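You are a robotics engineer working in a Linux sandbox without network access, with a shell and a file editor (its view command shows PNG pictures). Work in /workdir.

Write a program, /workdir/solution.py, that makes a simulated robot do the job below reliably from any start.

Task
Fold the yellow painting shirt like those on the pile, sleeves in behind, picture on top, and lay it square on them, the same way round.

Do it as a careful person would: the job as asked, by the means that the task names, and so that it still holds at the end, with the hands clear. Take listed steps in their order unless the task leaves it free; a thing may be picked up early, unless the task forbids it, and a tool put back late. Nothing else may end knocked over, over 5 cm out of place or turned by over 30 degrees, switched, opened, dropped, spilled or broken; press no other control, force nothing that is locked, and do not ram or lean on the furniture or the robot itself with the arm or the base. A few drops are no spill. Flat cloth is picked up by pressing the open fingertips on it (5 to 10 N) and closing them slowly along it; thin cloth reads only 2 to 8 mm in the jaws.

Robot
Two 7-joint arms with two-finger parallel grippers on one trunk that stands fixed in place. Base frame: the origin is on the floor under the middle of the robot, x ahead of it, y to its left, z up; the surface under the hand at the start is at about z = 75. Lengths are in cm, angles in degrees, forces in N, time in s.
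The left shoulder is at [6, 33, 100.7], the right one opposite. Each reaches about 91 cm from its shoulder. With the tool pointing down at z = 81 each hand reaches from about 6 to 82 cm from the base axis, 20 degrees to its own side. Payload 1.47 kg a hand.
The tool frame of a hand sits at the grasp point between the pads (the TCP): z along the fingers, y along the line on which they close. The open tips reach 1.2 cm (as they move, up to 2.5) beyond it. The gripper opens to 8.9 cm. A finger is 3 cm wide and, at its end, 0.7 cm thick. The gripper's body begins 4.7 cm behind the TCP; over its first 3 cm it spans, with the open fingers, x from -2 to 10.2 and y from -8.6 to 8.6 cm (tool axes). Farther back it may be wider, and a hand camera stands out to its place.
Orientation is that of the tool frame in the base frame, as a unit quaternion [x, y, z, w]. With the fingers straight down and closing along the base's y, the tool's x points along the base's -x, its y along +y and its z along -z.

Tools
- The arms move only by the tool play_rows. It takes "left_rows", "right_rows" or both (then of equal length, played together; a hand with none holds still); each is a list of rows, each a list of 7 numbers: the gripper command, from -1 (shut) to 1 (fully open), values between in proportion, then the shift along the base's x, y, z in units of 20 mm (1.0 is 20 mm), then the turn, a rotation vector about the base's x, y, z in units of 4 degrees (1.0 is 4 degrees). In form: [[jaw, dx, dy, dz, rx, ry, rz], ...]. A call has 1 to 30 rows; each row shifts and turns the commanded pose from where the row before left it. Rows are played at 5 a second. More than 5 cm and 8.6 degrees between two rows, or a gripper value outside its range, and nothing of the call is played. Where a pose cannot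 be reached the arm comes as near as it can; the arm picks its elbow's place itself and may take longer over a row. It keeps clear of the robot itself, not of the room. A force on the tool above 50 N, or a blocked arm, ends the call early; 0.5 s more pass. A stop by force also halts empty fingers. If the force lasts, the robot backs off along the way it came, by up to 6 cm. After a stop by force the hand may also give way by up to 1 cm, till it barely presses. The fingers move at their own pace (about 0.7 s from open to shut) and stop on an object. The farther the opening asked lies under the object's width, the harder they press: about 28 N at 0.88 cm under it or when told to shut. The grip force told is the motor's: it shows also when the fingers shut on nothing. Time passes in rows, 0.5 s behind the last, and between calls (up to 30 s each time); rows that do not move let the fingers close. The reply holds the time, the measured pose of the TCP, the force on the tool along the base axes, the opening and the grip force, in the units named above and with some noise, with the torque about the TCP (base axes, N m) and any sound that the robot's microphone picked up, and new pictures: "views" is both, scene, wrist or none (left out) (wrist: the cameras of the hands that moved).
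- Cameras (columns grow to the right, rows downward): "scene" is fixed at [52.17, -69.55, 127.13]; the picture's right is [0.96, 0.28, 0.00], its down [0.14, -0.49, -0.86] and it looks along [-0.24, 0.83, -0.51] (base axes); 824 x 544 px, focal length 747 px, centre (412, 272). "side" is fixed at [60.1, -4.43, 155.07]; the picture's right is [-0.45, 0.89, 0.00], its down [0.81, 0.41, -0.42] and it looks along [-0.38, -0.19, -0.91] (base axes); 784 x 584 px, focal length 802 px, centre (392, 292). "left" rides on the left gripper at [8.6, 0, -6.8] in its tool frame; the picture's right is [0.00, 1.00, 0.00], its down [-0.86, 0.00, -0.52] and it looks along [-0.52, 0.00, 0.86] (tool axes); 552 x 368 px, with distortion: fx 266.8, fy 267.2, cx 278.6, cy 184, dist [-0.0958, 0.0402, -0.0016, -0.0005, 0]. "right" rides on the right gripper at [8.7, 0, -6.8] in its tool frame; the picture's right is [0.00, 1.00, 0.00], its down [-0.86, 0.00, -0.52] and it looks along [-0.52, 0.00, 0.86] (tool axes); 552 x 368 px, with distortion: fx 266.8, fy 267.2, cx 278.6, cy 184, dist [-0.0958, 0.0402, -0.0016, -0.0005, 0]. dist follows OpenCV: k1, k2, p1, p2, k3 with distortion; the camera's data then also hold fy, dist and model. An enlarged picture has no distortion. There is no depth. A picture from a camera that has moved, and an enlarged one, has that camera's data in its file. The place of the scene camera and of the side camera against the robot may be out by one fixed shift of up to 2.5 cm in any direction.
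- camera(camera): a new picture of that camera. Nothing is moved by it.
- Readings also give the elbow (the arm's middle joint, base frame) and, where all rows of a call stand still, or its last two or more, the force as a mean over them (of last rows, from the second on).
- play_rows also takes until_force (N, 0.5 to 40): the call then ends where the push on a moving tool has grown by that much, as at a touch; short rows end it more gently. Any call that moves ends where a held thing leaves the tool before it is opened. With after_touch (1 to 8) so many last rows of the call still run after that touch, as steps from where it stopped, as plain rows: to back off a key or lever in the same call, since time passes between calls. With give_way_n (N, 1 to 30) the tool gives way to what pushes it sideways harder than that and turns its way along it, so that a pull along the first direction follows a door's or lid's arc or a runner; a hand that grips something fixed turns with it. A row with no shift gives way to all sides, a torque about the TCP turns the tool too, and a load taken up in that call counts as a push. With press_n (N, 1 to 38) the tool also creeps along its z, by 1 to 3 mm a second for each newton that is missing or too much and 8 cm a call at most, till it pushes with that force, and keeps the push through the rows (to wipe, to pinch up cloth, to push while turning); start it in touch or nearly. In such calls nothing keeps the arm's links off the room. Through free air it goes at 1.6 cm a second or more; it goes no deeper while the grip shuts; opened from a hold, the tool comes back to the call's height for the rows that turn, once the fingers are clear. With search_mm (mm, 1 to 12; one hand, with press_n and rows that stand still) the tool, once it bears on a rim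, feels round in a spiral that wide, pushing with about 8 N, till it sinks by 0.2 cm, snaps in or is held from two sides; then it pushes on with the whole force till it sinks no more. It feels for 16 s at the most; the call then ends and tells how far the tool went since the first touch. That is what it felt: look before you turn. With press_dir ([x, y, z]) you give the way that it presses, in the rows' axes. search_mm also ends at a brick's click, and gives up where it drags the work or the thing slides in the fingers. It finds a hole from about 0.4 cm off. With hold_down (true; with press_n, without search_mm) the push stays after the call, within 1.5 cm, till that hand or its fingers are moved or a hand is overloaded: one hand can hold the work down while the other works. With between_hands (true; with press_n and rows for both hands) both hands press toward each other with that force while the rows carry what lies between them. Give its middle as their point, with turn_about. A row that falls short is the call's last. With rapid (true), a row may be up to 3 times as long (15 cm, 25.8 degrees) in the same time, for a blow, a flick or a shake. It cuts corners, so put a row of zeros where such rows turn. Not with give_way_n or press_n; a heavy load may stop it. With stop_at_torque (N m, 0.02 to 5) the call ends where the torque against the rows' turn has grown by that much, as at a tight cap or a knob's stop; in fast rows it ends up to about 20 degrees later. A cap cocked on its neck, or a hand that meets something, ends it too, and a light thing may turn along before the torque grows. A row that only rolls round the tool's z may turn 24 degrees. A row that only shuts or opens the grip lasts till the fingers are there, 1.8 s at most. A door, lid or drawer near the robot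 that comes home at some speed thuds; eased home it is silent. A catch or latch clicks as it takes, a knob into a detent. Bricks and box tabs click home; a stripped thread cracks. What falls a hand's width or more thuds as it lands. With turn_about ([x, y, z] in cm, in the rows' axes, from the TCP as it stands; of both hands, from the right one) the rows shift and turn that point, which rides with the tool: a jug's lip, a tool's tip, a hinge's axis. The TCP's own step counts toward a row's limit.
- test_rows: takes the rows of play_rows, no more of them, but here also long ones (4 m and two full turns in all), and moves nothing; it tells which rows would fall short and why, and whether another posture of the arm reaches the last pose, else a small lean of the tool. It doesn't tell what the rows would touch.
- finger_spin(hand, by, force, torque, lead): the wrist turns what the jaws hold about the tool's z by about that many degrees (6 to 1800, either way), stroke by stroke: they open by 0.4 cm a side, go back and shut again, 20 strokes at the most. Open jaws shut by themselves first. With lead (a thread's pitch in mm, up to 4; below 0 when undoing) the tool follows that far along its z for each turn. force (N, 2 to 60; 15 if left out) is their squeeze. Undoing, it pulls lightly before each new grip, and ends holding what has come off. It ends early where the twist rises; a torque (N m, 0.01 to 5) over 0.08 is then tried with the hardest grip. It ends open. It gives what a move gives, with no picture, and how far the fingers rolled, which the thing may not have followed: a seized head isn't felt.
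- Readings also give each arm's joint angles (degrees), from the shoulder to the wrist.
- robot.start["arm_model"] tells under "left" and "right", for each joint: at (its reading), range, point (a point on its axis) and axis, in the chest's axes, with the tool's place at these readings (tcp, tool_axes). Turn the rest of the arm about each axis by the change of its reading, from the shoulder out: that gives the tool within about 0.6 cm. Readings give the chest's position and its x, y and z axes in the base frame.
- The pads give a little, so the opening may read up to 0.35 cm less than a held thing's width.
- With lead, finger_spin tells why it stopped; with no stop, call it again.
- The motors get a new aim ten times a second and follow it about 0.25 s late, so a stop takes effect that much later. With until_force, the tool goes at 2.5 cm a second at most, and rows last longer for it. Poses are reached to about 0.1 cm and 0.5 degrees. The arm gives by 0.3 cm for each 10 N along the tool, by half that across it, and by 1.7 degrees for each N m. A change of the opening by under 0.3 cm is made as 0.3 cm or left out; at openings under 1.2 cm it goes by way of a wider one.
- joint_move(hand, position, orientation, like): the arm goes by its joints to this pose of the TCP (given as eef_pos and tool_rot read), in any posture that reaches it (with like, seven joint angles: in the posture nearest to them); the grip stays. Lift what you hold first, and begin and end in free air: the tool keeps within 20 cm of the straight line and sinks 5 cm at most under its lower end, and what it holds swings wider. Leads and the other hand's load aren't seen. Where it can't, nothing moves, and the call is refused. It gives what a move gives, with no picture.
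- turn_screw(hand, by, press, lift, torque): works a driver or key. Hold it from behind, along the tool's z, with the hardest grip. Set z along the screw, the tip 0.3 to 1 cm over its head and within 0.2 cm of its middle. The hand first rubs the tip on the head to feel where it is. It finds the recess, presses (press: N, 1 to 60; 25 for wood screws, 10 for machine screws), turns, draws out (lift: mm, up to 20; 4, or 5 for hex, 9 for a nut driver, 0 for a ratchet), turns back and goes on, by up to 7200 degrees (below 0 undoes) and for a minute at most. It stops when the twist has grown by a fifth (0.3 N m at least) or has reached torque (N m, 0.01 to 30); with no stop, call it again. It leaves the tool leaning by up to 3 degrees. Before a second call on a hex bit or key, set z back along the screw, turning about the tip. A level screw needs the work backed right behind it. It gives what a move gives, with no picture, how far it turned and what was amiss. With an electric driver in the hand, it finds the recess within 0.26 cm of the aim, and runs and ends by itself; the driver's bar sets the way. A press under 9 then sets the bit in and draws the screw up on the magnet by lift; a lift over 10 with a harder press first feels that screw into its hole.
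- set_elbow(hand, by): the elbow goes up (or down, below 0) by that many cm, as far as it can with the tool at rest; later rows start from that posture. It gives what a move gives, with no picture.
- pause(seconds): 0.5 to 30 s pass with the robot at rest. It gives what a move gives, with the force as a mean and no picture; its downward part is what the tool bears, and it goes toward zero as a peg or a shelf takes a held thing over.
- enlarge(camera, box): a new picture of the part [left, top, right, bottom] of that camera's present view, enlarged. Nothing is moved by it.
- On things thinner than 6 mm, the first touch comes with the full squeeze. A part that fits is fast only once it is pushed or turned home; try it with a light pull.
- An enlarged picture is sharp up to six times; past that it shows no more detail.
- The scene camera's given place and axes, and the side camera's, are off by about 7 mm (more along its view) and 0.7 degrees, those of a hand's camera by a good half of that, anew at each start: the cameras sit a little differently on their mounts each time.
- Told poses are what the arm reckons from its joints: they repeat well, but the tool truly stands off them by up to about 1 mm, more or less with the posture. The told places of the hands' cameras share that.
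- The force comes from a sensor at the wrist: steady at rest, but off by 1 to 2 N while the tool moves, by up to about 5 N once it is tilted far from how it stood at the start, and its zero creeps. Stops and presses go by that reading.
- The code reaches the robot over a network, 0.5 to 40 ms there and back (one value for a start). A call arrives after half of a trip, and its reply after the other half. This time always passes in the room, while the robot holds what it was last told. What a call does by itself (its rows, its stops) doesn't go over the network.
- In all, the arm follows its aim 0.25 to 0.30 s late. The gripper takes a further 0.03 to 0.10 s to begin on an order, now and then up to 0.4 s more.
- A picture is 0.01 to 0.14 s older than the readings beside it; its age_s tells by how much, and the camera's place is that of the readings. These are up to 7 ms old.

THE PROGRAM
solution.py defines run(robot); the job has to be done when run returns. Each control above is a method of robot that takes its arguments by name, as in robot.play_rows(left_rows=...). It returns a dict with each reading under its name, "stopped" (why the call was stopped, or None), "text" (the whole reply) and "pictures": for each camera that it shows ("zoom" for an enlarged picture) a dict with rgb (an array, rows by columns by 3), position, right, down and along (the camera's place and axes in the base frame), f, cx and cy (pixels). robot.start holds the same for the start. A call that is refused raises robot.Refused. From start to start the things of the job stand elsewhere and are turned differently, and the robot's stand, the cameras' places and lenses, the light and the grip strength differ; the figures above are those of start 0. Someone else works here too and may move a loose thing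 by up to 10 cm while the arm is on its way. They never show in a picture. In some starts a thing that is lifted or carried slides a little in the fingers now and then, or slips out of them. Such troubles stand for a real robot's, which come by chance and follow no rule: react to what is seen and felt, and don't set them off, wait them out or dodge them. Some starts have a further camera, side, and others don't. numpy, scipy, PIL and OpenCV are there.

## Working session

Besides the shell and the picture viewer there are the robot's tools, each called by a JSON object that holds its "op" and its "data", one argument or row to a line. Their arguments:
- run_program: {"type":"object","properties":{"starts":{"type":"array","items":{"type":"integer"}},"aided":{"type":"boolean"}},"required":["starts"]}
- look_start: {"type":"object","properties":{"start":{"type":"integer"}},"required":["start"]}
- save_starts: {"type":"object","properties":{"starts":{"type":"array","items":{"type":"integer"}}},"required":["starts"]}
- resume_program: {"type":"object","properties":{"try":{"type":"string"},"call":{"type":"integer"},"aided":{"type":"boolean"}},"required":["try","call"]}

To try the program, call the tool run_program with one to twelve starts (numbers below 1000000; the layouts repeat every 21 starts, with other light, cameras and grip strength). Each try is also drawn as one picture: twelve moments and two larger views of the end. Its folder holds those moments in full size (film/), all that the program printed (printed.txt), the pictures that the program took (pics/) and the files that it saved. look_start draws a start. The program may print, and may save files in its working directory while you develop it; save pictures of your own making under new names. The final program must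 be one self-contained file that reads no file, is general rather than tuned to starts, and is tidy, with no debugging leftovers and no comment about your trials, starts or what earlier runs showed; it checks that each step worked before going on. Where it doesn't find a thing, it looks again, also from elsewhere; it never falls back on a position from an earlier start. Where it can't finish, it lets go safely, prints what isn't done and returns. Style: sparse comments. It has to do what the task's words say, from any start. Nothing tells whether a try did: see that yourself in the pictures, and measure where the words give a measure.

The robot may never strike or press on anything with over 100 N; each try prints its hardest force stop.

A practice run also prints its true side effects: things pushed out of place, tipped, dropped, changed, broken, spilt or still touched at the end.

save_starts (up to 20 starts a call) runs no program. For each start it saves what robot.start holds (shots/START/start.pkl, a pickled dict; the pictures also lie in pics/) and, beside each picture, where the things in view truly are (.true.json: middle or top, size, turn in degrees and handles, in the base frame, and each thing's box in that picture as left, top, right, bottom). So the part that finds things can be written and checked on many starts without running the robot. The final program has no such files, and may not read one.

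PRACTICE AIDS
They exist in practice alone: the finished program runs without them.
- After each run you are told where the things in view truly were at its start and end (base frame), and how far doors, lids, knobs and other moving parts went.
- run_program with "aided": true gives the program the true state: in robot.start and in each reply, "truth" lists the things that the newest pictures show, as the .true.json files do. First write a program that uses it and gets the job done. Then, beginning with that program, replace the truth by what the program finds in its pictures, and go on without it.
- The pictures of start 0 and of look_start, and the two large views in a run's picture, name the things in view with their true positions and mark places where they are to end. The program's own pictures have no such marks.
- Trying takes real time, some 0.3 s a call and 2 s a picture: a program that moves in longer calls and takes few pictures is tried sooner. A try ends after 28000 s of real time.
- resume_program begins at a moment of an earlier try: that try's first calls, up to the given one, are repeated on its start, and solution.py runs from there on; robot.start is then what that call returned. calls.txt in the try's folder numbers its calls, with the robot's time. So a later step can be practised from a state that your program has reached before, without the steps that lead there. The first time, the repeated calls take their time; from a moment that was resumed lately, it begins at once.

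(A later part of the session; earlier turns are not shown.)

```bash
cd /workdir; cat dev/core.py
```

```text
"""Spreads the crumpled shirt face down, folds it and lays it on the pile. Lengths in cm, angles in degrees."""
import itertools

import cv2
import numpy as np
from scipy.spatial.transform import Rotation

HANDS = ("left", "right")
SIDE = {"left": 1, "right": -1}
OTHER = {"left": "right", "right": "left"}
SHOULDER = {h: np.array([6.0, 33.0 * SIDE[h], 100.7]) for h in HANDS}
WRIST_SPAN = (22.5, 62.5)
FULL_OPEN = 8.9
TIP = 2.45

# In tool axes, from the shut fingertips.
CAMERA_AT = np.array([8.65, 0.0, -9.25])
CAMERA_TILT = 31.1
HAND_CORNERS = np.array([[-2, 7, -7], [-2, -7, -7], [4, 7, -7], [4, -7, -7], [11, 2, -8], [11, -2, -8], [-6, 0, -11]])
HAND_BALLS = np.array([[0, 0, -2.5, 3], [0, 4.5, -7.5, 3], [0, -4.5, -7.5, 3], [8.7, 0, -10, 3], [-4, 0, -13.5, 3],
                       [0, 0, -12.5, 5.5], [0, 0, -20.5, 5.5], [0, 0, -28.5, 6.5]])

TABLE = 75.0
HEM = 31.6
LENGTH = 43.5
CUFF = 9.8
LOAD = 2.5
BITE = 3.0
CELL = 0.2
ALLOWED = (0.75, 0.8, 0.8, 0.85, 0.9, 0.95, 1.0, 1.0)


class Trouble(Exception):
    """A step did not work out."""


# ---------------------------------------------------------------- geometry

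def unit(v):
    v = np.asarray(v, float)
    return v / max(np.linalg.norm(v), 1e-9)


def heading(deg):
    return np.array([np.cos(np.radians(deg)), np.sin(np.radians(deg))])


def bearing(v):
    return float(np.degrees(np.arctan2(v[1], v[0])))


def wrap(deg, period=360):
    return (deg + period / 2) % period - period / 2


def dist(a, b):
    return float(np.linalg.norm(np.subtract(a, b)))


def signed_area(polygon):
    x, y = np.asarray(polygon).T
    return float(x @ np.roll(y, -1) - y @ np.roll(x, -1)) / 2


def centroid(polygon):
    m = cv2.moments(np.asarray(polygon, np.float32))
    return np.array([m["m10"], m["m01"]]) / m["m00"]


def depth_in(polygon, point):
    return cv2.pointPolygonTest(np.asarray(polygon, np.float32), (float(point[0]), float(point[1])), True)


def hull(points):
    return cv2.convexHull(np.asarray(points, np.float32))[:, 0].astype(float)


def overlap(a, b):
    return cv2.intersectConvexConvex(np.float32(a), np.float32(b))[0] > 0


class Frame:
    """A place on the table with a size: u points to the collar, v to the left of that."""

    def __init__(self, origin, turn, size=(0, 0)):
        self.origin, self.turn, self.size = np.asarray(origin, float), turn, np.asarray(size, float)
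        self.u, self.v = heading(turn), heading(turn + 90)

    def world(self, points):
        return self.origin + np.asarray(points, float) @ [self.u, self.v]

    def local(self, points):
        return (np.asarray(points, float) - self.origin) @ np.transpose([self.u, self.v])

    def corners(self, margin=0.0):
        return self.world(np.array([(1, 1), (-1, 1), (-1, -1), (1, -1)]) * (self.size / 2 + margin))

    def pushed(self, way, length, turn):
        chord = length * np.sinc(turn / 360) * heading(self.turn + way + turn / 2)
        return Frame(self.origin + chord, self.turn + turn, self.size)


# ---------------------------------------------------------------- arms
# A pose is [x, y, z, az, tx, ty, opening]: the place of the shut fingertips, the bearing of the hand's
# camera side, and the lean by which the fingertips swing away from straight down.

def orientation(az, tx=0.0, ty=0.0):
    return Rotation.from_rotvec([ty, -tx, 0], degrees=True) * Rotation.from_euler("ZX", [az, 180], degrees=True)


def finger_axis(lean):
    size = np.radians(np.linalg.norm(lean))
    return np.r_[unit(lean) * np.sin(size), -np.cos(size)]


def heel(lean):
    """Where the fingertips' middle is when their lower corner stands on the origin."""
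    tilt = np.linalg.norm(lean)
    return 1.5 * np.r_[unit(lean) * np.cos(np.radians(tilt)) * min(1, tilt / 40), np.sin(np.radians(tilt))]


def outward(hand, p):
    return bearing(np.asarray(p)[:2] - SHOULDER[hand][:2])


def radius(hand, p):
    return dist(np.asarray(p)[:2], SHOULDER[hand][:2])


def wrist_of(hand, p, lean):
    z = finger_axis(lean)
    arm = np.asarray(p) - SHOULDER[hand] - 27.15 * z
    return SHOULDER[hand] + arm - 7.6 * unit(arm - z * (arm @ z))


def strain(hand, p, lean):
    """By how much a pose puts the wrist too far from the shoulder, or (below 0) too near."""
    span = dist(wrist_of(hand, p, lean), SHOULDER[hand])
    return span - np.clip(span, *WRIST_SPAN)


def within_reach(hand, pose):
    """The pose, leant as far as the arm needs to get there, with the hand's body clear of the table."""
    pose = pose.copy()
    out = heading(outward(hand, pose))
    now = strain(hand, pose[:3], pose[4:6])
    while now and np.linalg.norm(pose[4:6]) < 75:
        lean = pose[4:6] + np.sign(now) * out
        then = strain(hand, pose[:3], lean)
        if abs(then) >= abs(now):
            break
        pose[4:6], now = lean, then
    pose[2] = max(pose[2], TABLE + 0.7 - orientation(*pose[3:6]).apply(HAND_CORNERS)[:, 2].min())
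    return pose


def arm_balls(hand, p, az, lean):
    """Centres and radii of balls that cover hand and forearm."""
    wrist = wrist_of(hand, p, lean)
    line = wrist - SHOULDER[hand]
    span = min(np.linalg.norm(line), 64.8)
    along = (span ** 2 + 29.8 ** 2 - 35.1 ** 2) / (2 * span)
    up = unit([0, 0, 1] - unit(line) * unit(line)[2])
    elbow = SHOULDER[hand] + unit(line) * along + up * np.sqrt(max(29.8 ** 2 - along ** 2, 0))
    forearm = [np.r_[wrist + (elbow - wrist) * t, 6.5] for t in np.linspace(0, 1, 5)]
    return np.vstack([np.c_[p + orientation(az, *lean).apply(HAND_BALLS[:, :3]), HAND_BALLS[:, 3]], forearm])


def gap(balls, others):
    apart = np.linalg.norm(balls[:, None, :3] - others[:, :3], axis=2)
    return float(np.min(apart - balls[:, 3:] - others[:, 3]))


def each(hands, **fields):
    return {h: dict(fields) for h in hands}


def parked(hand):
    return dict(p=np.r_[SHOULDER[hand][:2] + [32, 12 * SIDE[hand]], TABLE + 34], az=20 * SIDE[hand], lean=(0, 0))


def viewing_pose(hand, target, height):
    """Pose whose camera has the target in the part of its picture that the fingers leave free."""
    az = outward(hand, target)
    for back in np.arange(0, 45, 2.0):
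        eye = np.r_[target[:2] - back * heading(az), TABLE + height]
        lean = heading(az) * (CAMERA_TILT - 9.5 + np.degrees(np.arctan2(back, height)))
        p = eye - orientation(az, *lean).apply(CAMERA_AT)
        if strain(hand, p, lean) <= 0:
            break
    return dict(p=p, az=az, lean=lean, w=FULL_OPEN)


class Arms:
    FIELDS = {"p": slice(0, 3), "xy": slice(0, 2), "z": 2, "az": 3, "lean": slice(4, 6), "w": 6}

    def __init__(self, robot):
        self.robot = robot
        self.reply = robot.start
        self.pose = {}
        for h in HANDS:
            self._read_pose(h)

    def _read_pose(self, hand):
        z = self.rotation(hand).as_matrix()[:, 2]
        lean = unit(z[:2]) * np.degrees(np.arccos(np.clip(-z[2], -1, 1)))
        upright = Rotation.from_rotvec([-lean[1], lean[0], 0], degrees=True) * self.rotation(hand)
        wound = outward(hand, self.tip(hand)) + SIDE[hand] * self.reply[hand + "_joint angles"][6]
        az = wound + wrap(bearing(upright.as_matrix()[:, 0]) - wound)
        opening = 0.0 if self.reply[hand + "_gripper_force"] > 5 else self.reply[hand + "_gripper_width"]
        self.pose[hand] = np.r_[self.tip(hand), az, lean, opening]

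    def rotation(self, hand):
        return Rotation.from_quat(self.reply[hand + "_tool_rot"])

    def tip(self, hand):
        return self.reply[hand + "_eef_pos"] + self.rotation(hand).apply([0, 0, TIP])

    def holds(self, hand):
        return self.pose[hand][6] < 0.1 and 0.08 < self.reply[hand + "_gripper_width"] < 2

    def _sample(self, ways, speed, spin):
        hands = [h for h in HANDS if any(h in way for way in ways)]
        now = {h: np.r_[self.tip(h), self.pose[h][3:]] for h in hands}
        track = {h: [] for h in hands}
        for way in ways:
            goal = {h: now[h].copy() for h in hands}
            for h in hands:
                for key, value in way.get(h, {}).items():
                    if key == "by":
                        goal[h][:3] += value
                    else:
                        goal[h][self.FIELDS[key]] = value
            count = way.get("rows", 1)
            if "rows" not in way:
                for h in hands:
                    change = within_reach(h, goal[h]) - within_reach(h, now[h])
                    seconds = max(np.linalg.norm(change[:3]) / way.get("speed", speed), np.linalg.norm(change[3:6]) / spin)
                    count = max(count, int(np.ceil(5 * seconds)))
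            for h in hands:
                track[h] += [within_reach(h, now[h] + (goal[h] - now[h]) * (i + 1) / count) for i in range(count)]
            now = goal
        return track

    def _rows(self, hand, poses, scale):
        p, turn = np.array(self.reply[hand + "_eef_pos"], float), self.rotation(hand)
        rows = []
        for pose in poses:
            shift = pose[:3] - TIP * finger_axis(pose[4:6]) - p
            shift *= min(1, scale * 4.95 / max(1e-6, np.linalg.norm(shift)))
            spin = (orientation(*pose[3:6]) * turn.inv()).as_rotvec(degrees=True)
            spin *= min(1, scale * 8.55 / max(1e-6, np.linalg.norm(spin)))
            jaw = np.clip(2 * pose[6] / FULL_OPEN - 1, -1, 1)
            rows.append([float(v) for v in (jaw, *shift / 2, *spin / 4)])
            p, turn = p + shift, Rotation.from_rotvec(spin, degrees=True) * turn
        return rows

    def move(self, *ways, speed=23.0, **options):
        """Plays waypoints {hand: {field: value}}; tells whether all were played."""
        scale = 2 if options.get("rapid") else 1
        track = self._sample(ways, speed, 39 * scale)
        for first in range(0, len(next(iter(track.values()))), 30):
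            part = {h: poses[first:first + 30] for h, poses in track.items()}
            rows = {h + "_rows": self._rows(h, poses, scale) for h, poses in part.items()}
            self.reply = self.robot.play_rows(**rows, **options)
            self.pose.update({h: poses[-1] for h, poses in part.items()})
            if self.reply["stopped"] or self._lag(part) > 5:
                for h in part:
                    self._read_pose(h)
                return False
        return True

    def _lag(self, hands):
        return max(dist(self.tip(h), self.pose[h][:3]) for h in hands)

    def _twist(self, hand):
        """How far the arm's posture has wound away from the plain elbow-up one."""
        joints = self.reply[hand + "_joint angles"]
        return max(abs(joints[0]) - 45, abs(joints[2]), abs(joints[4]) - 10)

    def _by_joints(self, hand, p, az, lean, **_):
        """Goes to a pose, or above it if it is low, in the plain posture."""
        pose = within_reach(hand, np.r_[p[:2], max(p[2], TABLE + 16), az, lean])
        out = outward(hand, pose)
        like = [-SIDE[hand] * out, -10, 0, 100, 0, 80, SIDE[hand] * (az - out)]
        try:
            self.reply = self.robot.joint_move(
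                hand=hand, position=(pose[:3] - TIP * finger_axis(pose[4:6])).tolist(),
                orientation=orientation(*pose[3:6]).as_quat().tolist(), like=[float(v) for v in like])
        except self.robot.Refused:
            return
        self._read_pose(hand)

    def park(self, hand):
        pose = parked(hand)
        there = dist(self.tip(hand), pose["p"]) < 2 or self.move({hand: pose}, speed=35, rapid=True)
        if not there or self._twist(hand) > 45:
            self._by_joints(hand, **pose)

    def fly(self, poses):
        """Brings empty hands to poses through free air, with any other empty hand out of the way."""
        for h in HANDS:
            if not self.holds(h) and (h not in poses or self._twist(h) > 60):
                self.park(h)
        for again in range(3):
            arrived = self.move(poses, speed=35, rapid=True) and self._lag(poses) < 1.5
            if arrived and (again or max(map(self._twist, poses)) < 80):
                return
            self.move(each(poses, by=[0, 0, 5]))
            for h in poses:
                self.park(h)
            for h in poses:
                self._by_joints(h, **poses[h])
        raise Trouble("an arm does not get to its place")

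    def picture(self, hand, box=None):
        if box is None:
            return self.robot.camera(camera=hand)["pictures"][hand]
        return self.robot.enlarge(camera=hand, box=list(box))["pictures"]["zoom"]


def pinch_options(hand, grip, slack, wall, facing):
    """Poses in which the shut fingertips stand on a grip (spot, way inward), with their cost."""
    spot, inward = grip
    out = outward(hand, spot)
    options = []
    for turn in range(-180, 180, 15):
        az = out + wrap(bearing(inward) + 90 + turn - out)
        if abs(wrap(turn, 180)) > slack or abs(az - out) > 135:
            continue
        for size in (0, -8, 8, -15, 15, -21, 22, 29, 36, 43, 50):
            lean = heading(az) * size
            p = np.r_[spot, TABLE] + heel(lean)
            if strain(hand, p, lean) or strain(hand, p + [0, 0, 3], lean):
                continue
            balls = arm_balls(hand, p, az, lean)
            if np.max(balls[:, 0] + balls[:, 3]) < wall:
                cost = 0.6 * abs(wrap(turn, 180)) + 0.7 * abs(size) + 0.15 * abs(az - (out if facing is None else facing))
                options.append((cost, {hand: dict(p=p, az=az, lean=lean)}, balls))
    return options


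def plan_pinch(grips, slack, wall, facing=None):
    """Cost and poses for {hand: grip}, with the two arms clear of each other."""
    options = [pinch_options(h, grip, slack, wall, facing) for h, grip in grips.items()]
    for choice in sorted(itertools.product(*options), key=lambda choice: sum(option[0] for option in choice)):
        costs, poses, balls = zip(*choice)
        if len(choice) == 1 or gap(*balls) > 1:
            return sum(costs), {**poses[0], **poses[-1]}
    return np.inf, None


# ---------------------------------------------------------------- cameras

def project(pic, points):
    ray = np.asarray(points, float) - pic["position"]
    depth = np.maximum(ray @ pic["along"], 1e-3)
    x, y = np.clip(ray @ pic["right"] / depth, -1.6, 1.6), np.clip(ray @ pic["down"] / depth, -1.6, 1.6)
    if "dist" in pic:
        k1, k2, p1, p2, k3 = pic["dist"]
        r = x * x + y * y
        x, y = x * k + 2 * p1 * x * y + p2 * (r + 2 * x * x), y * k + p1 * (r + 2 * y * y) + 2 * p2 * x * y
    return np.stack([pic["cx"] + pic["f"] * x, pic["cy"] + pic.get("fy", pic["f"]) * y], -1)


def colour_ratios(rgb):
    log = np.log(cv2.GaussianBlur(rgb.astype(np.float32), (0, 0), 0.8) + 4)
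    return log[..., 0] - log[..., 1], log[..., 1] - log[..., 2], log[..., 1]


def disc(cm):
    size = 2 * int(round(cm / CELL)) + 1
    return cv2.getStructuringElement(cv2.MORPH_ELLIPSE, (size, size))


class View:
    """A picture redrawn as a map of a level plane; rows run along x, columns along y."""

    def __init__(self, pic, centre, height, half=50.0):
        self.pic, self.height = pic, height
        self.eye = np.asarray(pic["position"], float)
        self.origin = np.asarray(centre, float)[:2] - half
        steps = np.arange(int(2 * half / CELL)) * CELL
        x, y = np.meshgrid(steps + self.origin[0], steps + self.origin[1], indexing="ij")
        self.xy = np.stack([x, y], -1)
        uv = project(pic, np.dstack([x, y, np.full_like(x, height)])).astype(np.float32)
        red, yellow, light = colour_ratios(pic["rgb"])
        lit = light > np.percentile(light, 60) - 0.85
        top = lit & (red < np.percentile(red[lit], 15))
        layers = np.dstack([red - np.median(red[top]), yellow - np.median(yellow[top]), lit, light]).astype(np.float32)
        red, yellow, lit, self.light = np.moveaxis(cv2.remap(layers, uv[..., 0], uv[..., 1], cv2.INTER_LINEAR), -1, 0)
        self.cloth = (red + 0.4 * yellow > 0.33) & ((lit > 0.9) | (yellow > 0.4))
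        self.seen = (lit > 0.9) | self.cloth
        self.pink = self.cloth & (red > 0.4) & (yellow < 0.2)
        self.table = self.seen & (red - 0.4 * yellow < 0.1) & ~self.cloth

    def cells(self, points):
        return (np.asarray(points) - self.origin)[..., ::-1] / CELL

    def fill(self, polygon):
        mask = np.zeros(self.cloth.shape, np.uint8)
        cv2.fillPoly(mask, [np.round(self.cells(polygon) * 16).astype(np.int32)], 1, shift=4)
        return mask

    def sample(self, layer, points):
        at = self.cells(points).astype(np.float32)
        return cv2.remap(layer, at[..., 0], at[..., 1], cv2.INTER_LINEAR, borderMode=cv2.BORDER_REPLICATE)

    def scale(self, height):
        """How much larger things at another height show in this map."""
        return (self.eye[2] - self.height) / (self.eye[2] - height)

    def hidden_by(self, polygon, top):
        seen_at = [self.eye[:2] + (polygon - self.eye[:2]) * self.scale(z) for z in (TABLE, top)]
        return self.fill(hull(np.vstack(seen_at))) > 0

    def outlines(self, mask, least=60.0, neck=0.4):
        """Anticlockwise outlines of a mask's patches, largest first."""
        mask = cv2.morphologyEx(mask.astype(np.uint8), cv2.MORPH_OPEN, disc(neck))
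        found = cv2.findContours(mask, cv2.RETR_EXTERNAL, cv2.CHAIN_APPROX_NONE)[0]
        found = [c[:, 0, ::-1] * CELL + self.origin for c in found if cv2.contourArea(c) * CELL ** 2 > least]
        return sorted((c if signed_area(c) > 0 else c[::-1] for c in found), key=signed_area, reverse=True)

    def whole(self, outline, table):
        rim = cv2.dilate(self.fill(outline), disc(1.2)) > cv2.dilate(self.fill(outline), disc(0.6))
        return np.count_nonzero(rim & ~self.seen & cv2.erode(self.fill(table), disc(1.0))) * CELL ** 2 < 1.5

    def print_on(self, outline):
        """The points of the shirt's pink picture that show inside an outline."""
        pink = cv2.morphologyEx(self.pink.astype(np.uint8), cv2.MORPH_OPEN, disc(0.4))
        return self.xy[(pink & self.fill(outline)) > 0]

    def seams(self, folded, margin=0):
        """The fine lines where the front of a folded shirt's collar belongs."""
        grid = np.mgrid[4 - margin:9 + margin:CELL, -5.6 - margin:5.6 + margin:CELL]
        light = self.sample(self.light, folded.world(np.moveaxis(grid, 0, -1)))
        return np.clip(cv2.GaussianBlur(light, (0, 0), 1.2) - cv2.GaussianBlur(light, (0, 0), 4), -0.06, 0.06)

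    def block(self, outline, turn, foot):
        """The frame of a folded garment whose top lies in this map's plane and whose sides go down to foot."""
        axes = Frame(self.eye[:2], turn)
        low, high = axes.local(outline).min(0), axes.local(outline).max(0)
        low, high = np.where(low > 0, low / self.scale(foot), low), np.where(high < 0, high / self.scale(foot), high)
        return Frame(axes.world((low + high) / 2), turn, high - low + CELL)


# ---------------------------------------------------------------- shapes

def side_at(points, u, side, spread=1.5):
    """How far an outline, given in the shirt's frame, reaches to one side at a place along it."""
    return np.max(side * points[abs(points[:, 0] - u) < spread, 1], initial=-99)


def end_at(points, v, end, spread=1.5):
    return end * side_at(points[:, ::-1], v, end, spread)


def fit_shape(view, outline, rim, body, turn=None):
    """Misfits and frames, best first, in which the rim points lie on the outline and the body points inside it."""
    inside = view.fill(outline)
    depth = CELL * (cv2.distanceTransform(inside, cv2.DIST_L2, 5) - cv2.distanceTransform(1 - inside, cv2.DIST_L2, 5))
    model = np.array(rim + body) @ [1, 1j]

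    def misfit(poses):
        at = (poses[:, :2] @ [1, 1j])[:, None] + np.exp(1j * np.radians(poses[:, 2:])) * model
        on, within = np.split(view.sample(depth, np.stack([at.real, at.imag], -1)), [len(rim)], axis=1)
        askew = 0 if turn is None else abs(wrap(poses[:, 2] - turn)) > 35
        return np.sqrt(np.minimum(on ** 2, 25).mean(1)) + 0.5 * np.clip(-within, 0, 5).mean(1) + 5 * askew

    span = int(0.3 * np.ptp(model.imag) / CELL)
    chords = np.roll(outline, -span, 0) - np.roll(outline, span, 0)
    seeds = np.c_[outline, np.degrees(np.arctan2(chords[:, 1], chords[:, 0])) + 90][::span // 4]
    steps = np.array(list(itertools.product(range(-2, 3), repeat=3))) * [1, 1, 60 / span ** 0.75]
    fits = []
    for pose in seeds[np.argsort(misfit(seeds))[:14]]:
        for size in (1.0, 0.5, 0.25, 0.1):
            pose = pose + size * steps[np.argmin(misfit(pose + size * steps))]
        fits.append((misfit(pose[None])[0], Frame(pose[:2], pose[2])))
    return sorted(fits, key=lambda fit: fit[0])


def find_hem(view, outline, expected):
    """The frame on the hem's middle, if the hem lies open; a rough fit will do where it was expected."""
    rim = [(0, v) for v in np.linspace(-14.5, 14.5, 11)] + list(itertools.product(np.linspace(1.5, 17, 6), (HEM / 2, -HEM / 2)))
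    body = list(itertools.product(np.linspace(6, 24, 4), np.linspace(-12, 12, 4)))
    for turn, limit in ((None, 0.5), (expected, 0.5 if expected is None else 1.2)):
        error, hem = fit_shape(view, outline, rim, body, turn)[0]
        if error < limit:
            return hem
    return None


def find_cuffs(view, outline):
    """The upper corners of sleeve ends that lie open, best first."""
    fits = []
    for s in (1, -1):
        rim = [(0, v) for v in np.linspace(-4.2, 4.2, 5)] + [(u, s * (CUFF / 2 + 0.08 * u)) for u in range(1, 12, 2)]
        rim += [(u, -s * (CUFF / 2 + 0.15 * u)) for u in (1, 2, 3)]
        body = list(itertools.product((3, 7, 11, 15), (-3, 0, 3)))
        fits += [(error, cuff.world([0, s * CUFF / 2])) for error, cuff in fit_shape(view, outline, rim, body)]
    return [corner for error, corner in sorted(fits, key=lambda fit: fit[0]) if error < 0.47]


def find_neck(shirt, outline):
    """The point midway between the collar's two corners."""
    points = shirt.local(outline)
    middle = points[points[:, 0] > points[:, 0].max() - 1.5, 1]
    points = points[abs(points[:, 1] - np.clip((middle.min() + middle.max()) / 2, -2, 2)) < 9]
    return shirt.world(np.mean([points[np.argmax(points[:, 0] + 0.25 * s * points[:, 1])] for s in (1, -1)], 0))


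def side_grip(hem, outline, side, inset=2.0):
    """Grip across a side edge, next to the hem's corner."""
    points = hem.local(outline)
    u = points[np.argmax(side * points[:, 1] - points[:, 0] - 99 * (points[:, 0] > 7)), 0] + inset
    return hem.world([u, side * (side_at(points, u, side) - BITE)]), -side * hem.v


def end_grip(shirt, outline, v, end):
    """Grip across the hem's edge (end -1) or the shoulders' edge (end 1)."""
    return shirt.world([end_at(shirt.local(outline), v, end) - end * BITE, v]), -end * shirt.u


def tip_grip(outline, tip):
    inward = unit(outline[np.linalg.norm(outline - tip, axis=1) < 7].mean(0) - tip + 0.01 * (centroid(outline) - tip))
    return tip + BITE * inward, inward


def lies_flat(hem, outline):
    points = hem.local(outline)
    sides = np.array([[side_at(points, u, s, 0.5) for u in range(4, 21, 4)] for s in (1, -1)])
    sleeves = np.array([side_at(points, 32, s, 7) for s in (1, -1)])
    tops = np.array([[end_at(points, s * v, 1) for v in (5, 11)] for s in (1, -1)])
    corners = min(depth_in(outline, hem.world([0, s * HEM / 2])) for s in (1, -1))
    return (corners > -1.6 and np.all(abs(sides - HEM / 2) < 1.3) and np.all(sleeves > HEM / 2 + 2.5)
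            and np.all(abs(tops - [LENGTH, LENGTH - 2.5]) < 2.2) and np.all(abs(tops[0] - tops[1]) < 1.8))


def jut(folded, outline):
    """How far anything stands out from the straight run of a folded shirt's sides and fold."""
    points, (length, width) = folded.local(outline), folded.size / 2 - 2
    along, across = np.linspace(-length, length, 18), np.linspace(-width, width, 14)
    edges = [(along, [side_at(points, u, s, 0.6) for u in along]) for s in (1, -1)]
    edges.append((across, [-end_at(points, v, -1, 0.6) for v in across]))
    return max(np.max(reach - np.polyval(np.polyfit(at, reach, 1), at)) for at, reach in edges)
```

```bash
cd /workdir; ls runs/055_start105 | head -20; head -5 runs/055_start105/calls.txt | cut -c1-400; wc -l runs/055_start105/calls.txt; grep -n -i -E "stop|force|block" runs/055_start105/calls.txt | cut -c1-250 | head -20; cat runs/055_start105/printed.txt | head; ls dev
```

```text
calls.txt
film
film.png
pics
printed.txt
solution.py
1 3.2 s play_rows
2 3.2 s camera
3 3.4 s camera
4 5.1 s play_rows
5 7.6 s play_rows
620 runs/055_start105/calls.txt
build.sh
col.py
core.py
core_old.py
core_v1.py
core_v2.py
core_v3.py
core_v4.py
core_v5.py
corn.py
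data.py
dbg.py
e1.py
e2.py
e3.py
e4.py
e5.py
ends.py
ex.sh
f1.py
f2.py
f3.py
f4.py
f5.py
f6.py
fin.py
final.sh
fj.py
folds.py
g1.py
g2.py
g3.py
g4.py
grid.py
hooks.py
job.py
job_v1.py
job_v2.py
job_v3.py
job_v4.py
job_v5.py
kin.py
lib.py
main.py
miss.py
mock.py
mock2.py
neck.py
neck2.py
neck3.py
oldlib.py
pushes.py
ret.py
seq.py
sheet.py
show.py
snaps.py
stacks.py
sum.sh
t1.py
t2.py
t3.py
t4.py
t5.py
tab.py
tables.json
tl.sh
tru.py
v1.py
w1.py
zoomv.py
```

```bash
cd /workdir; cat dev/dbg.py; cat dev/build.sh dev/final.sh dev/main.py; cat dev/ends.py; ls runs/055_start105/pics | head; ls runs/055_start105/film
```

```text
# ---- development hooks
import builtins, os, pickle, time, sys
np.set_printoptions(precision=1, suppress=True, linewidth=200)
_lf = None
CAP = 1000
def log(*a):
    global _lf
    if not os.path.exists('printed.txt'): return builtins.print(*a)
    _lf = _lf or open('log.txt', 'w'); builtins.print(*a, file=_lf, flush=True)
def START():
    return int(os.getcwd().split('start')[-1].split('_')[0])
class Spy:
    def __init__(s, r):
        s.r = r; s.start = r.start; s.Refused = r.Refused; s.k = 0; s.truth = r.start.get('truth'); s.t0 = time.time(); s.clock = r.start['clock']; s.last = r.start
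    def __getattr__(s, name):
        f = getattr(s.r, name)
        def g(**kw):
            if s.clock > s.start['clock'] + CAP: raise RuntimeError('time cap')
            d = f(**kw); s.k += 1
            fr = sys._getframe(1); names = []
            while fr and len(names) < 4:
                if fr.f_code.co_name not in ('move', 'picture', '<dictcomp>', '<listcomp>', '<module>'): names.append(fr.f_code.co_name)
                fr = fr.f_back
            if name in ('camera', 'enlarge'):
                p = d['pictures']['zoom' if name == 'enlarge' else kw['camera']]
                if d.get('truth'): s.truth = d['truth']
                pickle.dump({'pic': {k: v for k, v in p.items() if k != 'rgb'}, 'truth': d.get('truth'), 'by': names}, open(f'p{s.k:03d}.pkl', 'wb'))
                cv2.imwrite(f'p{s.k:03d}.jpg', p['rgb'][..., ::-1], [1, 97, cv2.IMWRITE_JPEG_SAMPLING_FACTOR, cv2.IMWRITE_JPEG_SAMPLING_FACTOR_444])
                p['k'] = s.k
            elif 'clock' in d:
                hs = [h for h in HANDS if h + '_rows' in kw] or HANDS
                n = len(kw.get(hs[0] + '_rows', []))
                txt = ''
                for h in hs:
                    e = ''
                    if h + '_rows' in kw and hasattr(s, 'last'):
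                        e = f" e={np.linalg.norm(np.array(s.last[h+'_eef_pos']) + 2*np.sum(kw[h+'_rows'],0)[1:4] - d[h+'_eef_pos']):.1f}"
                    txt += f" |{h[0]} {np.array(d[h+'_eef_pos'])}{e} F{np.array(d[h+'_force'])} w={d[h+'_gripper_width']} J{np.round(d[h+'_joint angles']).astype(int).tolist()}".replace(', ', ',')
                log(f"#{s.k} {names[0]} t={d['clock']:.1f}(+{d['clock']-s.clock:.1f},{n}r) R={time.time()-s.t0:.0f}{txt}", ('STOP ' + d['stopped'][:90]) if d['stopped'] else '')
                s.clock = d['clock']; s.last = d
            return d
        return g
    def shirt(s):
        t = [x for x in (s.truth or []) if x['name'].startswith('yellow')]
        return t[0] if t else None
def draw(view, name, polys=(), pts=(), centre=None, half=32):
    im = np.ascontiguousarray(view.rgb[..., ::-1]).copy()
    cols = [(255, 0, 255), (255, 80, 0), (0, 0, 255), (255, 255, 255), (0, 0, 0)]
    for i, p in enumerate(polys): cv2.polylines(im, [np.round(view.cells(np.asarray(p)[:, :2]) * 16).astype(np.int32)], True, cols[i % 5], 1, cv2.LINE_AA, 4)
    for i, p in enumerate(pts): cv2.circle(im, tuple(np.round(view.cells(np.asarray(p)[:2])).astype(int).tolist()), 3, cols[i % 5], -1)
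    c = view.cells(centre) if centre is not None else np.array(im.shape[:2]) / 2
    n = int(2 * half / CELL)
    im = cv2.getRectSubPix(im, (n, n), (float(c[0]), float(c[1])))[::-1, ::-1]
    if name: cv2.imwrite(name + '.jpg', im, [1, 92])
    return np.ascontiguousarray(im)
def loadpic(f):
    d = pickle.load(open(f + '.pkl', 'rb')); d['pic']['rgb'] = cv2.imread(f + '.jpg')[..., ::-1].copy(); return d
def guarded(f):
    def run(robot):
        import traceback
        try: f(Spy(robot))
        except Exception as e:
            log(traceback.format_exc()); builtins.print('EXC', repr(e)[:100])
    return run
cd /workdir; cat dev/core.py dev/job.py dev/dbg.py dev/hooks.py dev/${1:-main}.py > solution.py
cd /workdir; (cat dev/core.py dev/job.py; printf '\n\ndef run(robot):\n    Job(robot).run()\n') > solution.py

@guarded
def run(robot):
    Job(robot).run()
import sys,json; sys.path.insert(0,'/workdir/dev')
from neck import *
def pics(d):
    for f in sorted(glob.glob(d+'/pics/*_zoom.json'),key=lambda f:int(f.split('/')[-1].split('_')[0])):
        p=json.load(open(f)); p={k:(np.array(v) if isinstance(v,list) else v) for k,v in p.items()}; p['file']=f[:-5]+'.png'; yield p
def load(p): p['rgb']=cv2.imread(p['file'])[...,::-1].copy(); return p
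def aim(p,z=79):
    d=p['along']+p['down']*(cv2.imread(p['file']).shape[0]/2-p['cy'])/p['f']; return (p['position']+d*(z-p['position'][2])/d[2])[:2]
def blockof(p,top):
    v=View(load(p),aim(p),top-1.2)
    for o in v.outlines(v.cloth)+v.outlines(v.cloth,neck=3):
        _,sides,angle=cv2.minAreaRect(np.float32(o)); pic=v.print_on(o)
        if 16<min(sides)<27 and max(sides)<31 and len(pic)*CELL**2>10 and dist(centroid(o),aim(p))<16:
            turn=angle+90*round((bearing(centroid(o)-pic.mean(0))-angle)/90); return v.block(o,wrap(turn),TABLE+.5),o,v
if __name__=='__main__':
  run,mode,cols,w=sys.argv[1],sys.argv[2],int(sys.argv[3]),int(sys.argv[4]); ims=[];L=[]
  for d in sorted(glob.glob(f'/workdir/runs/{run}_start*')):
    s=d.split('start')[-1]
    if sys.argv[5:] and s not in sys.argv[5:]: continue
    P=list(pics(d)); S=[p for p in P if abs(p['f']-P[0]['f'])<3]
    for p in (S if mode=='all' else [S[1],S[-1]] if mode=='ends' else P):
        b=blockof(p,81) if mode!='every' else None; F=b[0] if b else Frame(aim(p,76),0)
        ims.append(aligned(load(p),F,80.5 if b else 76,15 if b else 35,.1 if b else .2)[...,::-1]); L.append(f"{s} #{p['file'].split('/')[-1][:3]} "+(f'{F.size[0]:.1f}x{F.size[1]:.1f}' if b else ''))
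    if mode!='ends':
        while len(ims)%cols: ims.append(np.zeros((300,300,3),np.uint8)); L.append('')
  cv2.imwrite('/workdir/pics/a.png',sheet(ims,cols,w,L))
000_left.json
000_left.png
000_right.json
000_right.png
000_scene.json
000_scene.png
000_side.json
000_side.png
002_left.json
002_left.png
00_0s.png
01_39s.png
02_91s.png
03_136s.png
04_225s.png
05_314s.png
06_491s.png
07_682s.png
08_845s.png
09_993s.png
10_1223s.png
11_1414s.png
```

```bash
cd /workdir; awk '{t=$2; printf "%s:%s:%s ", $1, $2, substr($4,1,4)} END {print ""}' runs/055_start105/calls.txt | fold -w 220 | head -60
```

```text
1:3.2:play 2:3.2:came 3:3.4:came 4:5.1:play 5:7.6:play 6:7.6:enla 7:9.0:play 8:12.7:play 9:13.6:play 10:15.0:play 11:15.0:enla 12:17.6:play 13:17.6:enla 14:19.7:play 15:21.7:play 16:23.8:play 17:27.4:play 18:30.9:play 19
:32.7:play 20:34.2:play 21:37.3:play 22:37.3:enla 23:39.4:play 24:41.3:play 25:43.5:play 26:46.8:play 27:50.2:play 28:52.5:play 29:52.5:enla 30:55.3:play 31:56.5:play 32:58.6:play 33:61.8:play 34:65.5:play 35:68.2:play 3
6:70.5:play 37:73.5:play 38:73.5:enla 39:76.6:play 40:77.8:play 41:80.0:play 42:85.1:play 43:88.8:play 44:90.8:play 45:92.6:play 46:95.5:play 47:95.5:enla 48:97.8:play 49:99.8:play 50:101.9:play 51:105.8:play 52:109.9:pl
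ay 53:111.9:play 54:114.1:play 55:116.2:play 56:116.3:enla 57:119.5:play 58:121.5:play 59:123.6:play 60:128.2:play 61:132.9:play 62:135.7:play 63:138.0:play 64:140.1:play 65:140.2:enla 66:142.7:play 67:144.0:play 68:146.
2:play 69:150.8:play 70:154.8:play 71:157.6:play 72:159.8:play 73:162.8:play 74:162.8:enla 75:166.3:play 76:167.6:play 77:169.7:play 78:173.5:play 79:177.4:play 80:180.2:play 81:182.3:play 82:184.7:play 83:184.8:enla 84:
187.9:play 85:189.8:play 86:192.0:play 87:195.8:play 88:199.9:play 89:201.9:play 90:204.0:play 91:207.0:play 92:207.0:enla 93:210.1:play 94:212.0:play 95:214.2:play 96:217.9:play 97:221.9:play 98:224.6:play 99:226.8:play
 100:229.7:play 101:229.8:enla 102:232.9:play 103:235.0:play 104:237.2:play 105:241.2:play 106:245.3:play 107:248.2:play 108:250.4:play 109:252.5:play 110:252.5:enla 111:255.7:play 112:257.6:play 113:259.8:play 114:263.6
:play 115:267.6:play 116:270.4:play 117:273.3:play 118:276.3:play 119:276.3:enla 120:280.1:play 121:281.4:play 122:283.5:play 123:287.9:play 124:292.6:play 125:295.4:play 126:297.6:play 127:300.6:play 128:300.6:enla 129:
302.8:play 130:304.7:play 131:306.9:play 132:310.4:play 133:314.0:play 134:315.8:play 135:317.6:play 136:319.9:play 137:321.0:play 138:323.4:play 139:326.2:join 140:327.0:play 141:327.0:enla 142:329.0:play 143:330.1:play
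 144:332.3:play 145:336.6:play 146:340.8:play 147:343.1:play 148:343.1:enla 149:346.1:play 150:347.2:play 151:349.4:play 152:352.7:play 153:356.4:play 154:359.1:play 155:361.4:play 156:364.4:play 157:364.4:enla 158:368.2
:play 159:369.5:play 160:371.7:play 161:375.4:play 162:379.2:play 163:381.9:play 164:384.2:play 165:386.4:play 166:386.4:enla 167:390.0:play 168:391.1:play 169:393.3:play 170:398.0:play 171:401.5:play 172:403.6:play 173:
405.3:play 174:408.3:play 175:408.3:enla 176:410.6:play 177:411.9:play 178:414.0:play 179:418.2:play 180:422.9:play 181:425.7:play 182:427.8:play 183:430.8:play 184:430.8:enla 185:433.1:play 186:435.0:play 187:437.2:play
 188:441.1:play 189:445.1:play 190:447.9:play 191:450.0:play 192:453.0:play 193:453.0:enla 194:456.6:play 195:457.9:play 196:460.1:play 197:464.0:play 198:468.1:play 199:470.2:play 200:473.2:play 201:475.3:play 202:475.3
:enla 203:478.4:play 204:480.3:play 205:482.4:play 206:484.4:play 207:486.3:play 208:488.0:play 209:488.0:enla 210:490.6:play 211:493.7:play 212:495.6:play 213:497.9:play 214:499.8:play 215:501.5:play 216:504.7:play 217:
507.5:play 218:507.5:enla 219:510.5:play 220:511.7:play 221:513.8:play 222:516.0:play 223:517.7:play 224:519.5:play 225:519.5:enla 226:522.1:play 227:523.9:play 228:525.8:play 229:528.0:play 230:530.7:play 231:532.5:play
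 232:534.8:play 233:537.4:play 234:537.4:enla 235:541.2:play 236:542.5:play 237:544.7:play 238:548.6:play 239:550.5:play 240:552.7:play 241:555.3:play 242:555.3:enla 243:557.3:play 244:557.3:enla 245:559.7:play 246:561.5
:play 247:563.0:play 248:566.7:join 249:567.4:play 250:568.4:play 251:572.5:play 252:575.9:play 253:577.3:play 254:579.6:play 255:579.6:enla 256:581.2:play 257:581.2:enla 258:583.8:play 259:584.8:play 260:587.0:play 261:
588.7:play 262:591.6:join 263:594.7:join 264:595.8:play 265:596.9:play 266:599.3:play 267:602.0:play 268:605.2:play 269:608.8:play 270:611.1:play 271:614.4:play 272:616.9:join 273:618.6:play 274:620.8:play 275:623.1:play
 276:625.6:play 277:627.8:play 278:629.1:play 279:629.2:enla 280:630.6:play 281:631.3:play 282:632.7:play 283:635.9:play 284:636.8:play 285:638.0:play 286:639.2:play 287:642.0:play 288:647.3:play 289:650.1:play 290:651.8
:play 291:654.7:play 292:658.3:play 293:659.3:play 294:660.6:play 295:662.4:play 296:662.4:enla 297:664.4:play 298:665.3:play 299:665.3:enla 300:666.3:play 301:668.9:play 302:668.9:enla 303:671.7:play 304:672.9:play 305:
675.0:play 306:678.6:play 307:682.1:play 308:684.6:play 309:684.7:enla 310:686.8:play 311:688.8:play 312:690.9:play 313:694.1:play 314:698.4:play 315:700.4:play 316:702.3:play 317:705.3:play 318:705.3:enla 319:708.1:play
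 320:709.5:play 321:711.6:play 322:715.5:play 323:719.7:play 324:721.8:play 325:721.9:enla 326:724.3:play 327:726.9:play 328:727.8:play 329:731.2:play 330:734.7:join 331:736.4:play 332:737.6:play 333:739.7:play 334:742.9
:play 335:747.2:play 336:750.0:play 337:752.1:play 338:754.4:play 339:754.4:enla 340:757.5:play 341:759.5:play 342:761.6:play 343:764.8:play 344:768.9:play 345:772.0:play 346:772.1:enla 347:774.9:play 348:776.2:play 349:
778.3:play 350:782.1:play 351:785.6:play 352:788.4:play 353:791.1:play 354:793.4:play 355:793.4:enla 356:796.5:play 357:798.5:play 358:800.6:play 359:805.0:play 360:808.5:play 361:811.3:play 362:814.0:play 363:816.7:play
 364:819.4:play 365:819.4:enla 366:822.5:play 367:824.2:play 368:827.5:play 369:830.8:join 370:832.5:play 371:833.6:play 372:835.8:play 373:839.0:play 374:842.3:play 375:845.4:play 376:845.4:enla 377:848.2:play 378:849.5
:play 379:851.6:play 380:856.3:play 381:860.0:play 382:862.8:play 383:864.7:play 384:867.7:play 385:867.7:enla 386:870.8:play 387:872.7:play 388:875.5:play 389:879.6:play 390:883.2:play 391:885.9:play 392:888.6:play 393:
891.6:play 394:891.6:enla 395:895.4:play 396:896.6:play 397:898.7:play 398:903.3:play 399:906.9:play 400:909.0:play 401:910.8:play 402:913.7:play 403:913.7:enla 404:916.9:play 405:918.2:play 406:920.4:play 407:924.5:play
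 408:928.6:play 409:930.7:play 410:933.0:play 411:935.1:play 412:935.1:enla 413:938.2:play 414:940.2:play 415:942.4:play 416:946.3:play 417:950.3:play 418:953.0:play 419:956.0:play 420:958.9:play 421:958.9:enla 422:962.0
:play 423:964.0:play 424:966.1:play 425:969.9:play 426:973.8:play 427:976.6:play 428:979.6:play 429:982.5:play 430:982.5:enla 431:985.9:play 432:987.2:play 433:989.4:play 434:993.2:play 435:998.0:play 436:1000.7:play 437
:1002.9:play 438:1005.8:play 439:1005.9:enla 440:1008.2:play 441:1010.2:play 442:1012.3:play 443:1016.9:play 444:1021.6:play 445:1024.3:play 446:1026.7:play 447:1029.6:play 448:1029.6:enla 449:1031.9:play 450:1033.8:play
 451:1036.0:play 452:1039.9:play 453:1043.9:play 454:1046.6:play 455:1048.9:play 456:1051.8:play 457:1051.9:enla 458:1055.5:play 459:1056.8:play 460:1059.0:play 461:1062.7:play 462:1066.7:play 463:1069.4:play 464:1071.6:
play 465:1074.5:play 466:1074.5:enla 467:1077.0:play 468:1078.1:play 469:1080.3:play 470:1084.0:play 471:1088.0:play 472:1090.7:play 473:1092.9:play 474:1095.8:play 475:1095.8:enla 476:1099.4:play 477:1100.7:play 478:110
2.9:play 479:1106.7:play 480:1110.6:play 481:1112.6:play 482:1114.7:play 483:1117.7:play 484:1117.7:enla 485:1120.8:play 486:1122.1:play 487:1124.3:play 488:1128.8:play 489:1132.4:play 490:1134.2:play 491:1135.7:play 492
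:1138.6:play 493:1138.7:enla 494:1141.0:play 495:1142.1:play 496:1144.3:play 497:1148.7:play 498:1152.9:play 499:1155.4:play 500:1155.4:enla 501:1158.2:play 502:1159.4:play 503:1161.5:play 504:1164.5:play 505:1168.2:play
 506:1170.9:play 507:1173.0:play 508:1176.0:play 509:1176.0:enla 510:1179.8:play 511:1181.1:play 512:1183.2:play 513:1187.6:play 514:1191.3:play 515:1194.0:play 516:1195.9:play 517:1198.8:play 518:1198.8:enla 519:1202.5:
play 520:1203.8:play 521:1205.9:play 522:1210.2:play 523:1214.3:play 524:1216.3:play 525:1218.5:play 526:1220.7:play 527:1220.7:enla 528:1223.5:play 529:1224.8:play 530:1226.9:play 531:1231.5:play 532:1236.2:play 533:123
9.0:play 534:1241.1:play 535:1244.1:play 536:1244.1:enla 537:1247.7:play 538:1249.0:play 539:1251.1:play 540:1255.7:play 541:1260.4:play 542:1263.3:play 543:1265.7:play 544:1268.6:play 545:1268.6:enla 546:1270.9:play 547
:1272.0:play 548:1274.2:play 549:1276.7:play 550:1278.6:play 551:1281.2:play 552:1281.2:enla 553:1283.8:play 554:1285.9:play 555:1287.1:play 556:1289.4:play 557:1291.3:play 558:1293.1:play 559:1295.4:play 560:1298.2:play
 561:1298.2:enla 562:1300.2:play 563:1301.3:play 564:1303.5:play 565:1305.8:play 566:1308.3:play 567:1310.2:play 568:1310.3:enla 569:1312.1:play 570:1314.0:play 571:1315.1:play 572:1317.3:play 573:1319.4:play 574:1322.0:
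play 575:1324.1:play 576:1326.0:play 577:1326.0:enla 578:1329.2:play 579:1331.2:play 580:1333.3:play 581:1337.1:play 582:1338.8:play 583:1341.0:play 584:1343.3:play 585:1343.3:enla 586:1345.7:play 587:1345.7:enla 588:134
8.8:play 589:1350.1:play 590:1352.5:play 591:1355.2:play 592:1358.4:play 593:1362.0:play 594:1365.1:play 595:1369.1:play 596:1371.5:join 597:1373.2:play 598:1376.2:play 599:1378.3:play 600:1380.9:play 601:1383.0:play 602
:1384.4:play 603:1384.4:enla 604:1386.8:play 605:1387.8:play 606:1392.0:play 607:1394.6:play 608:1396.0:play 609:1398.3:play 610:1398.3:enla 611:1400.8:play 612:1401.7:play 613:1405.9:play 614:1407.8:play 615:1409.2:play
 616:1411.6:play 617:1411.6:enla 618:1412.4:play 619:1412.4:enla 620:1413.6:play 
```

```bash
cd /workdir; cat dev/hooks.py | head -80; cat dev/tables.json | head -c 1500; echo; ls shots | head -30; cat dev/sum.sh; awk '$1>=195 && $1<=260 {printf "%s:%s:%s ", $1, $2, substr($4,1,4)} END {print ""}' runs/055_start104/calls.txt | fold -w 200
```

```text
def _rgb(view):
    uv = project(view.pic, np.dstack([view.xy, np.full(view.xy.shape[:2], view.height)])).astype(np.float32)
    view.rgb = cv2.remap(view.pic['rgb'], uv[..., 0], uv[..., 1], cv2.INTER_CUBIC)
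    return view
def _fmt(x):
    if isinstance(x, Frame): return f"F({x.origin},{x.turn:.0f},{x.size})"
    if isinstance(x, np.ndarray) and x.size > 8: return '..'
    if isinstance(x, (list, tuple)): return '(' + ','.join(_fmt(y) for y in x) + ')'
    if isinstance(x, dict): return '{' + ','.join(f'{k}:{_fmt(y)}' for k, y in x.items()) + '}'
    if isinstance(x, (float, np.floating)): return f'{x:.2f}' if abs(x) < 3 else f'{x:.1f}'
    if callable(x) or isinstance(x, View): return '..'
    return str(x)
_S = dict(n=0, last='start', job=None)
def _trace(name, mark=True):
    f = getattr(Job, name)
    def g(self, *a, **k):
        _S['job'] = self
        log('>>', name, 'call', self.arms.robot.k, _fmt(a)[:260])
        if mark: _S['last'] = name
        try: r = f(self, *a, **k)
        except Trouble as t:
            if not getattr(t, 'told', 0): log('!! TROUBLE', name, t); t.told = 1
            raise
        if name in ('find_pile', 'measure_pile', 'feel_height', 'find_folded', 'inspect'): log('<<', name, _fmt(r), _fmt(self.pile), [(t['centre'], t['yaw'] + 90) for t in (self.arms.robot.truth or []) if t['name'].startswith('folded')])
        if name == 'survey': log('<< table', _fmt((self.near, self.wall, self.left)))
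        return r
    setattr(Job, name, g)
for _n in 'make_room push hang_out lay_by_sleeves clear_pile heap lay_by_hem let_go fold_sides fold_in fold_hem_over transfer pat'.split(): _trace(_n)
for _n in 'survey find_pile measure_pile follow_pile inspect feel_height find_folded pinch lay fetch_pile return_pile spread'.split(): _trace(_n, False)
_view_of = Job.view_of
def view_of(self, where, height, level, box, hand=None):
    v = _view_of(self, where, height, level, box, hand); _S['n'] += 1
    t = self.arms.robot.shirt(); by = sys._getframe(1).f_code.co_name
    _S['name'] = f"v{_S['n']:02d}_{'P' if by == 'sight' else ''}{_S['last']}"; _S['pts'] = t['own_corners'] + [t['neck']] if t else []
    _S['where'] = np.array(where); _S['half'] = 20 if height < 50 else 33
    draw(_rgb(v), _S['name'], [], _S['pts'], where, _S['half'])
    pickle.dump((where, level), open(f"w{self.arms.robot.k:03d}.pkl", 'wb'))
    log('LOOK', _S['name'], 'call', self.arms.robot.k, t and ' '.join(f'{k}={t[k]}'.replace(' ', '') for k in t if k not in ('name', 'box', 'centre')))
    return v
Job.view_of = view_of
_find_hem = find_hem
def find_hem(view, outline, expected):
    hem = _find_hem(view, outline, expected); cuffs = find_cuffs(view, outline)[:1]
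    draw(view, _S['name'], ([hem.world([(17, HEM / 2), (0, HEM / 2), (0, -HEM / 2), (17, -HEM / 2)])] if hem else []) + [c + 2 * heading(np.arange(0, 360, 30)).T for c in cuffs], _S['pts'], _S['where'], 33)
    log('HEM', _fmt(hem), 'H' if hem else 'c' if cuffs else '-', 'area', round(signed_area(outline)), 'pink', round(len(view.print_on(outline)) * CELL ** 2), 'flat', bool(hem and lies_flat(hem, outline)))
    if hem:
        p = hem.local(outline)
        log('   ', _fmt([[side_at(p, u, s, 0.5) for u in range(4, 21, 4)] + [side_at(p, 32, s, 7)] + [end_at(p, s * v, 1) for v in (5, 11)] for s in (1, -1)]))
    return hem
_fco = Job.fold_hem_over
def fco(self, shirt, outline):
    p = shirt.local(outline)
    log('STRIP', ' '.join(f"{k}:{-side_at(p, k, -1, .6):.1f}/{side_at(p, k, 1, .6):.1f}" for k in range(2, 41, 4)), 'u', p[:, 0].min().round(1), p[:, 0].max().round(1))
    return _fco(self, shirt, outline)
Job.fold_hem_over = fco

def restore(robot, run):
    import re
    job = Job(robot); txt = open(f'/workdir/runs/{run}_start{START()}/log.txt').read()
    job.near, job.wall, job.left = map(float, re.search(r'<< table \((.*)\)', txt)[1].split(','))
    job.table = np.array([(job.near, job.left - 96), (job.wall, job.left - 96), (job.wall, job.left), (job.near, job.left)])
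    job.collar = float(np.clip(job.near + 2, 27, 36))
    fr = lambda m: Frame(np.array(m[0].split(), float), float(m[1]), np.array(m[2].split(), float))
    ps = re.findall(r'<< find_pile True F\(\[(.*?)\],(.*?),\[(.*?)\]', txt.split('>> spread')[0])
    job.home, job.pile, job.pile_top = fr(ps[0]), fr(ps[-1]), 79.2
    job.size = job.home.size - 0.3
    job.where = np.array([job.collar + 22, job.line()])
    return job


def side_view(j, at0, level, name):
    h = 'left' if at0[1] > -12 else 'right'
    best = None
    for b in range(0, 360, 15):
        at = np.r_[at0 + 27 * heading(b), level + 15]
        d = np.r_[at0, level + 1] - at; az = outward(h, at) + wrap(bearing(d) - outward(h, at)); pitch = np.degrees(np.arctan2(np.hypot(*d[:2]), -d[2]))
        lean = heading(az) * min(pitch + CAMERA_TILT - 12, 66)
        p = at - orientation(az, *lean).apply(CAMERA_AT) + [0, 0, 4]
        c = 10 * abs(strain(h, p, lean)) + abs(az - outward(h, at)) * .3 + abs(abs(wrap(b - j.pile.turn)) - 110) * .5
[[20, 85, -75, 21], [19, 84, -70, 26], [34, 99, -80, 16], [34, 99, -41, 55], [30, 95, -77, 19], [23, 88, -69, 27], [30, 95, -70, 26], [30, 95, -60, 36], [18, 83, -69, 27], [18, 83, -58, 38], [36, 101, -38, 58], [28, 93, -47, 49], [36, 101, -85, 11], [35, 100, -70, 26], [40, 105, -60, 36], [30, 95, -66, 30], [35, 100, -85, 11], [27, 92, -65, 31], [31, 96, -76, 20], [20, 85, -71, 25], [20, 85, -55, 41]]
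0
1
10
11
12
13
14
15
16
17
18
19
2
20
21
22
23
24
25
26
27
28
29
3
30
31
32
33
34
35
for d in $(ls -d runs/$1_start* | sort -t t -k3 -n); do echo "== ${d##*start}: $(grep -E '^>> (hang_out|lay_by|let_go|fold_sides|fold_hem|transfer|push|clear_pile|heap)|^!!|^HEM|^#|^<< inspect' $d/log.txt | awk '/^#/{t=$3; sub(/t=/,"",t); sub(/\..*/,"",t); next} /^HEM/{for(i=1;i<=NF;i++) if($i=="area") printf "[%s%s%s] ",$(i-1),($(i+3)>8?"u":""),($(i+5)=="True"?"*":""); next} /^!!/{printf "!%s:%s ", $3,$NF; next} /^<</{printf "<%s>@%s ", $3,t; next} /push.*None/{next} {n=$2; sub(/lay_by_/,"",n); if(n=="fold_sides") n=n "@" t; printf "%s ", n} END{printf "T=%s",t}')"; done
195:422.8:play 196:425.0:play 197:428.5:play 198:432.8:play 199:435.1:play 200:435.2:enla 201:437.4:play 202:438.8:play 203:441.0:play 204:444.8:play 205:448.6:play 206:450.7:play 207:452.5:play 208:4
55.1:join 209:457.5:play 210:459.2:play 211:459.2:enla 212:461.7:play 213:464.9:play 214:466.1:play 215:468.3:play 216:471.7:play 217:475.1:play 218:477.5:play 219:477.5:enla 220:479.6:play 221:481.6:
play 222:483.8:play 223:487.3:play 224:490.9:play 225:493.7:play 226:495.9:play 227:498.9:play 228:498.9:enla 229:502.9:play 230:503.9:play 231:506.1:play 232:508.1:play 233:512.1:join 234:514.1:join 
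235:515.9:play 236:517.3:play 237:519.5:play 238:523.4:play 239:527.2:play 240:530.0:play 241:533.0:play 242:535.2:play 243:535.2:enla 244:537.9:play 245:539.9:play 246:542.1:play 247:546.3:play 248:5
50.1:play 249:552.2:play 250:554.3:play 251:556.6:play 252:556.6:enla 253:559.2:play 254:560.6:play 255:562.8:play 256:567.0:play 257:571.8:play 258:574.6:play 259:577.0:play 260:579.2:play 
```

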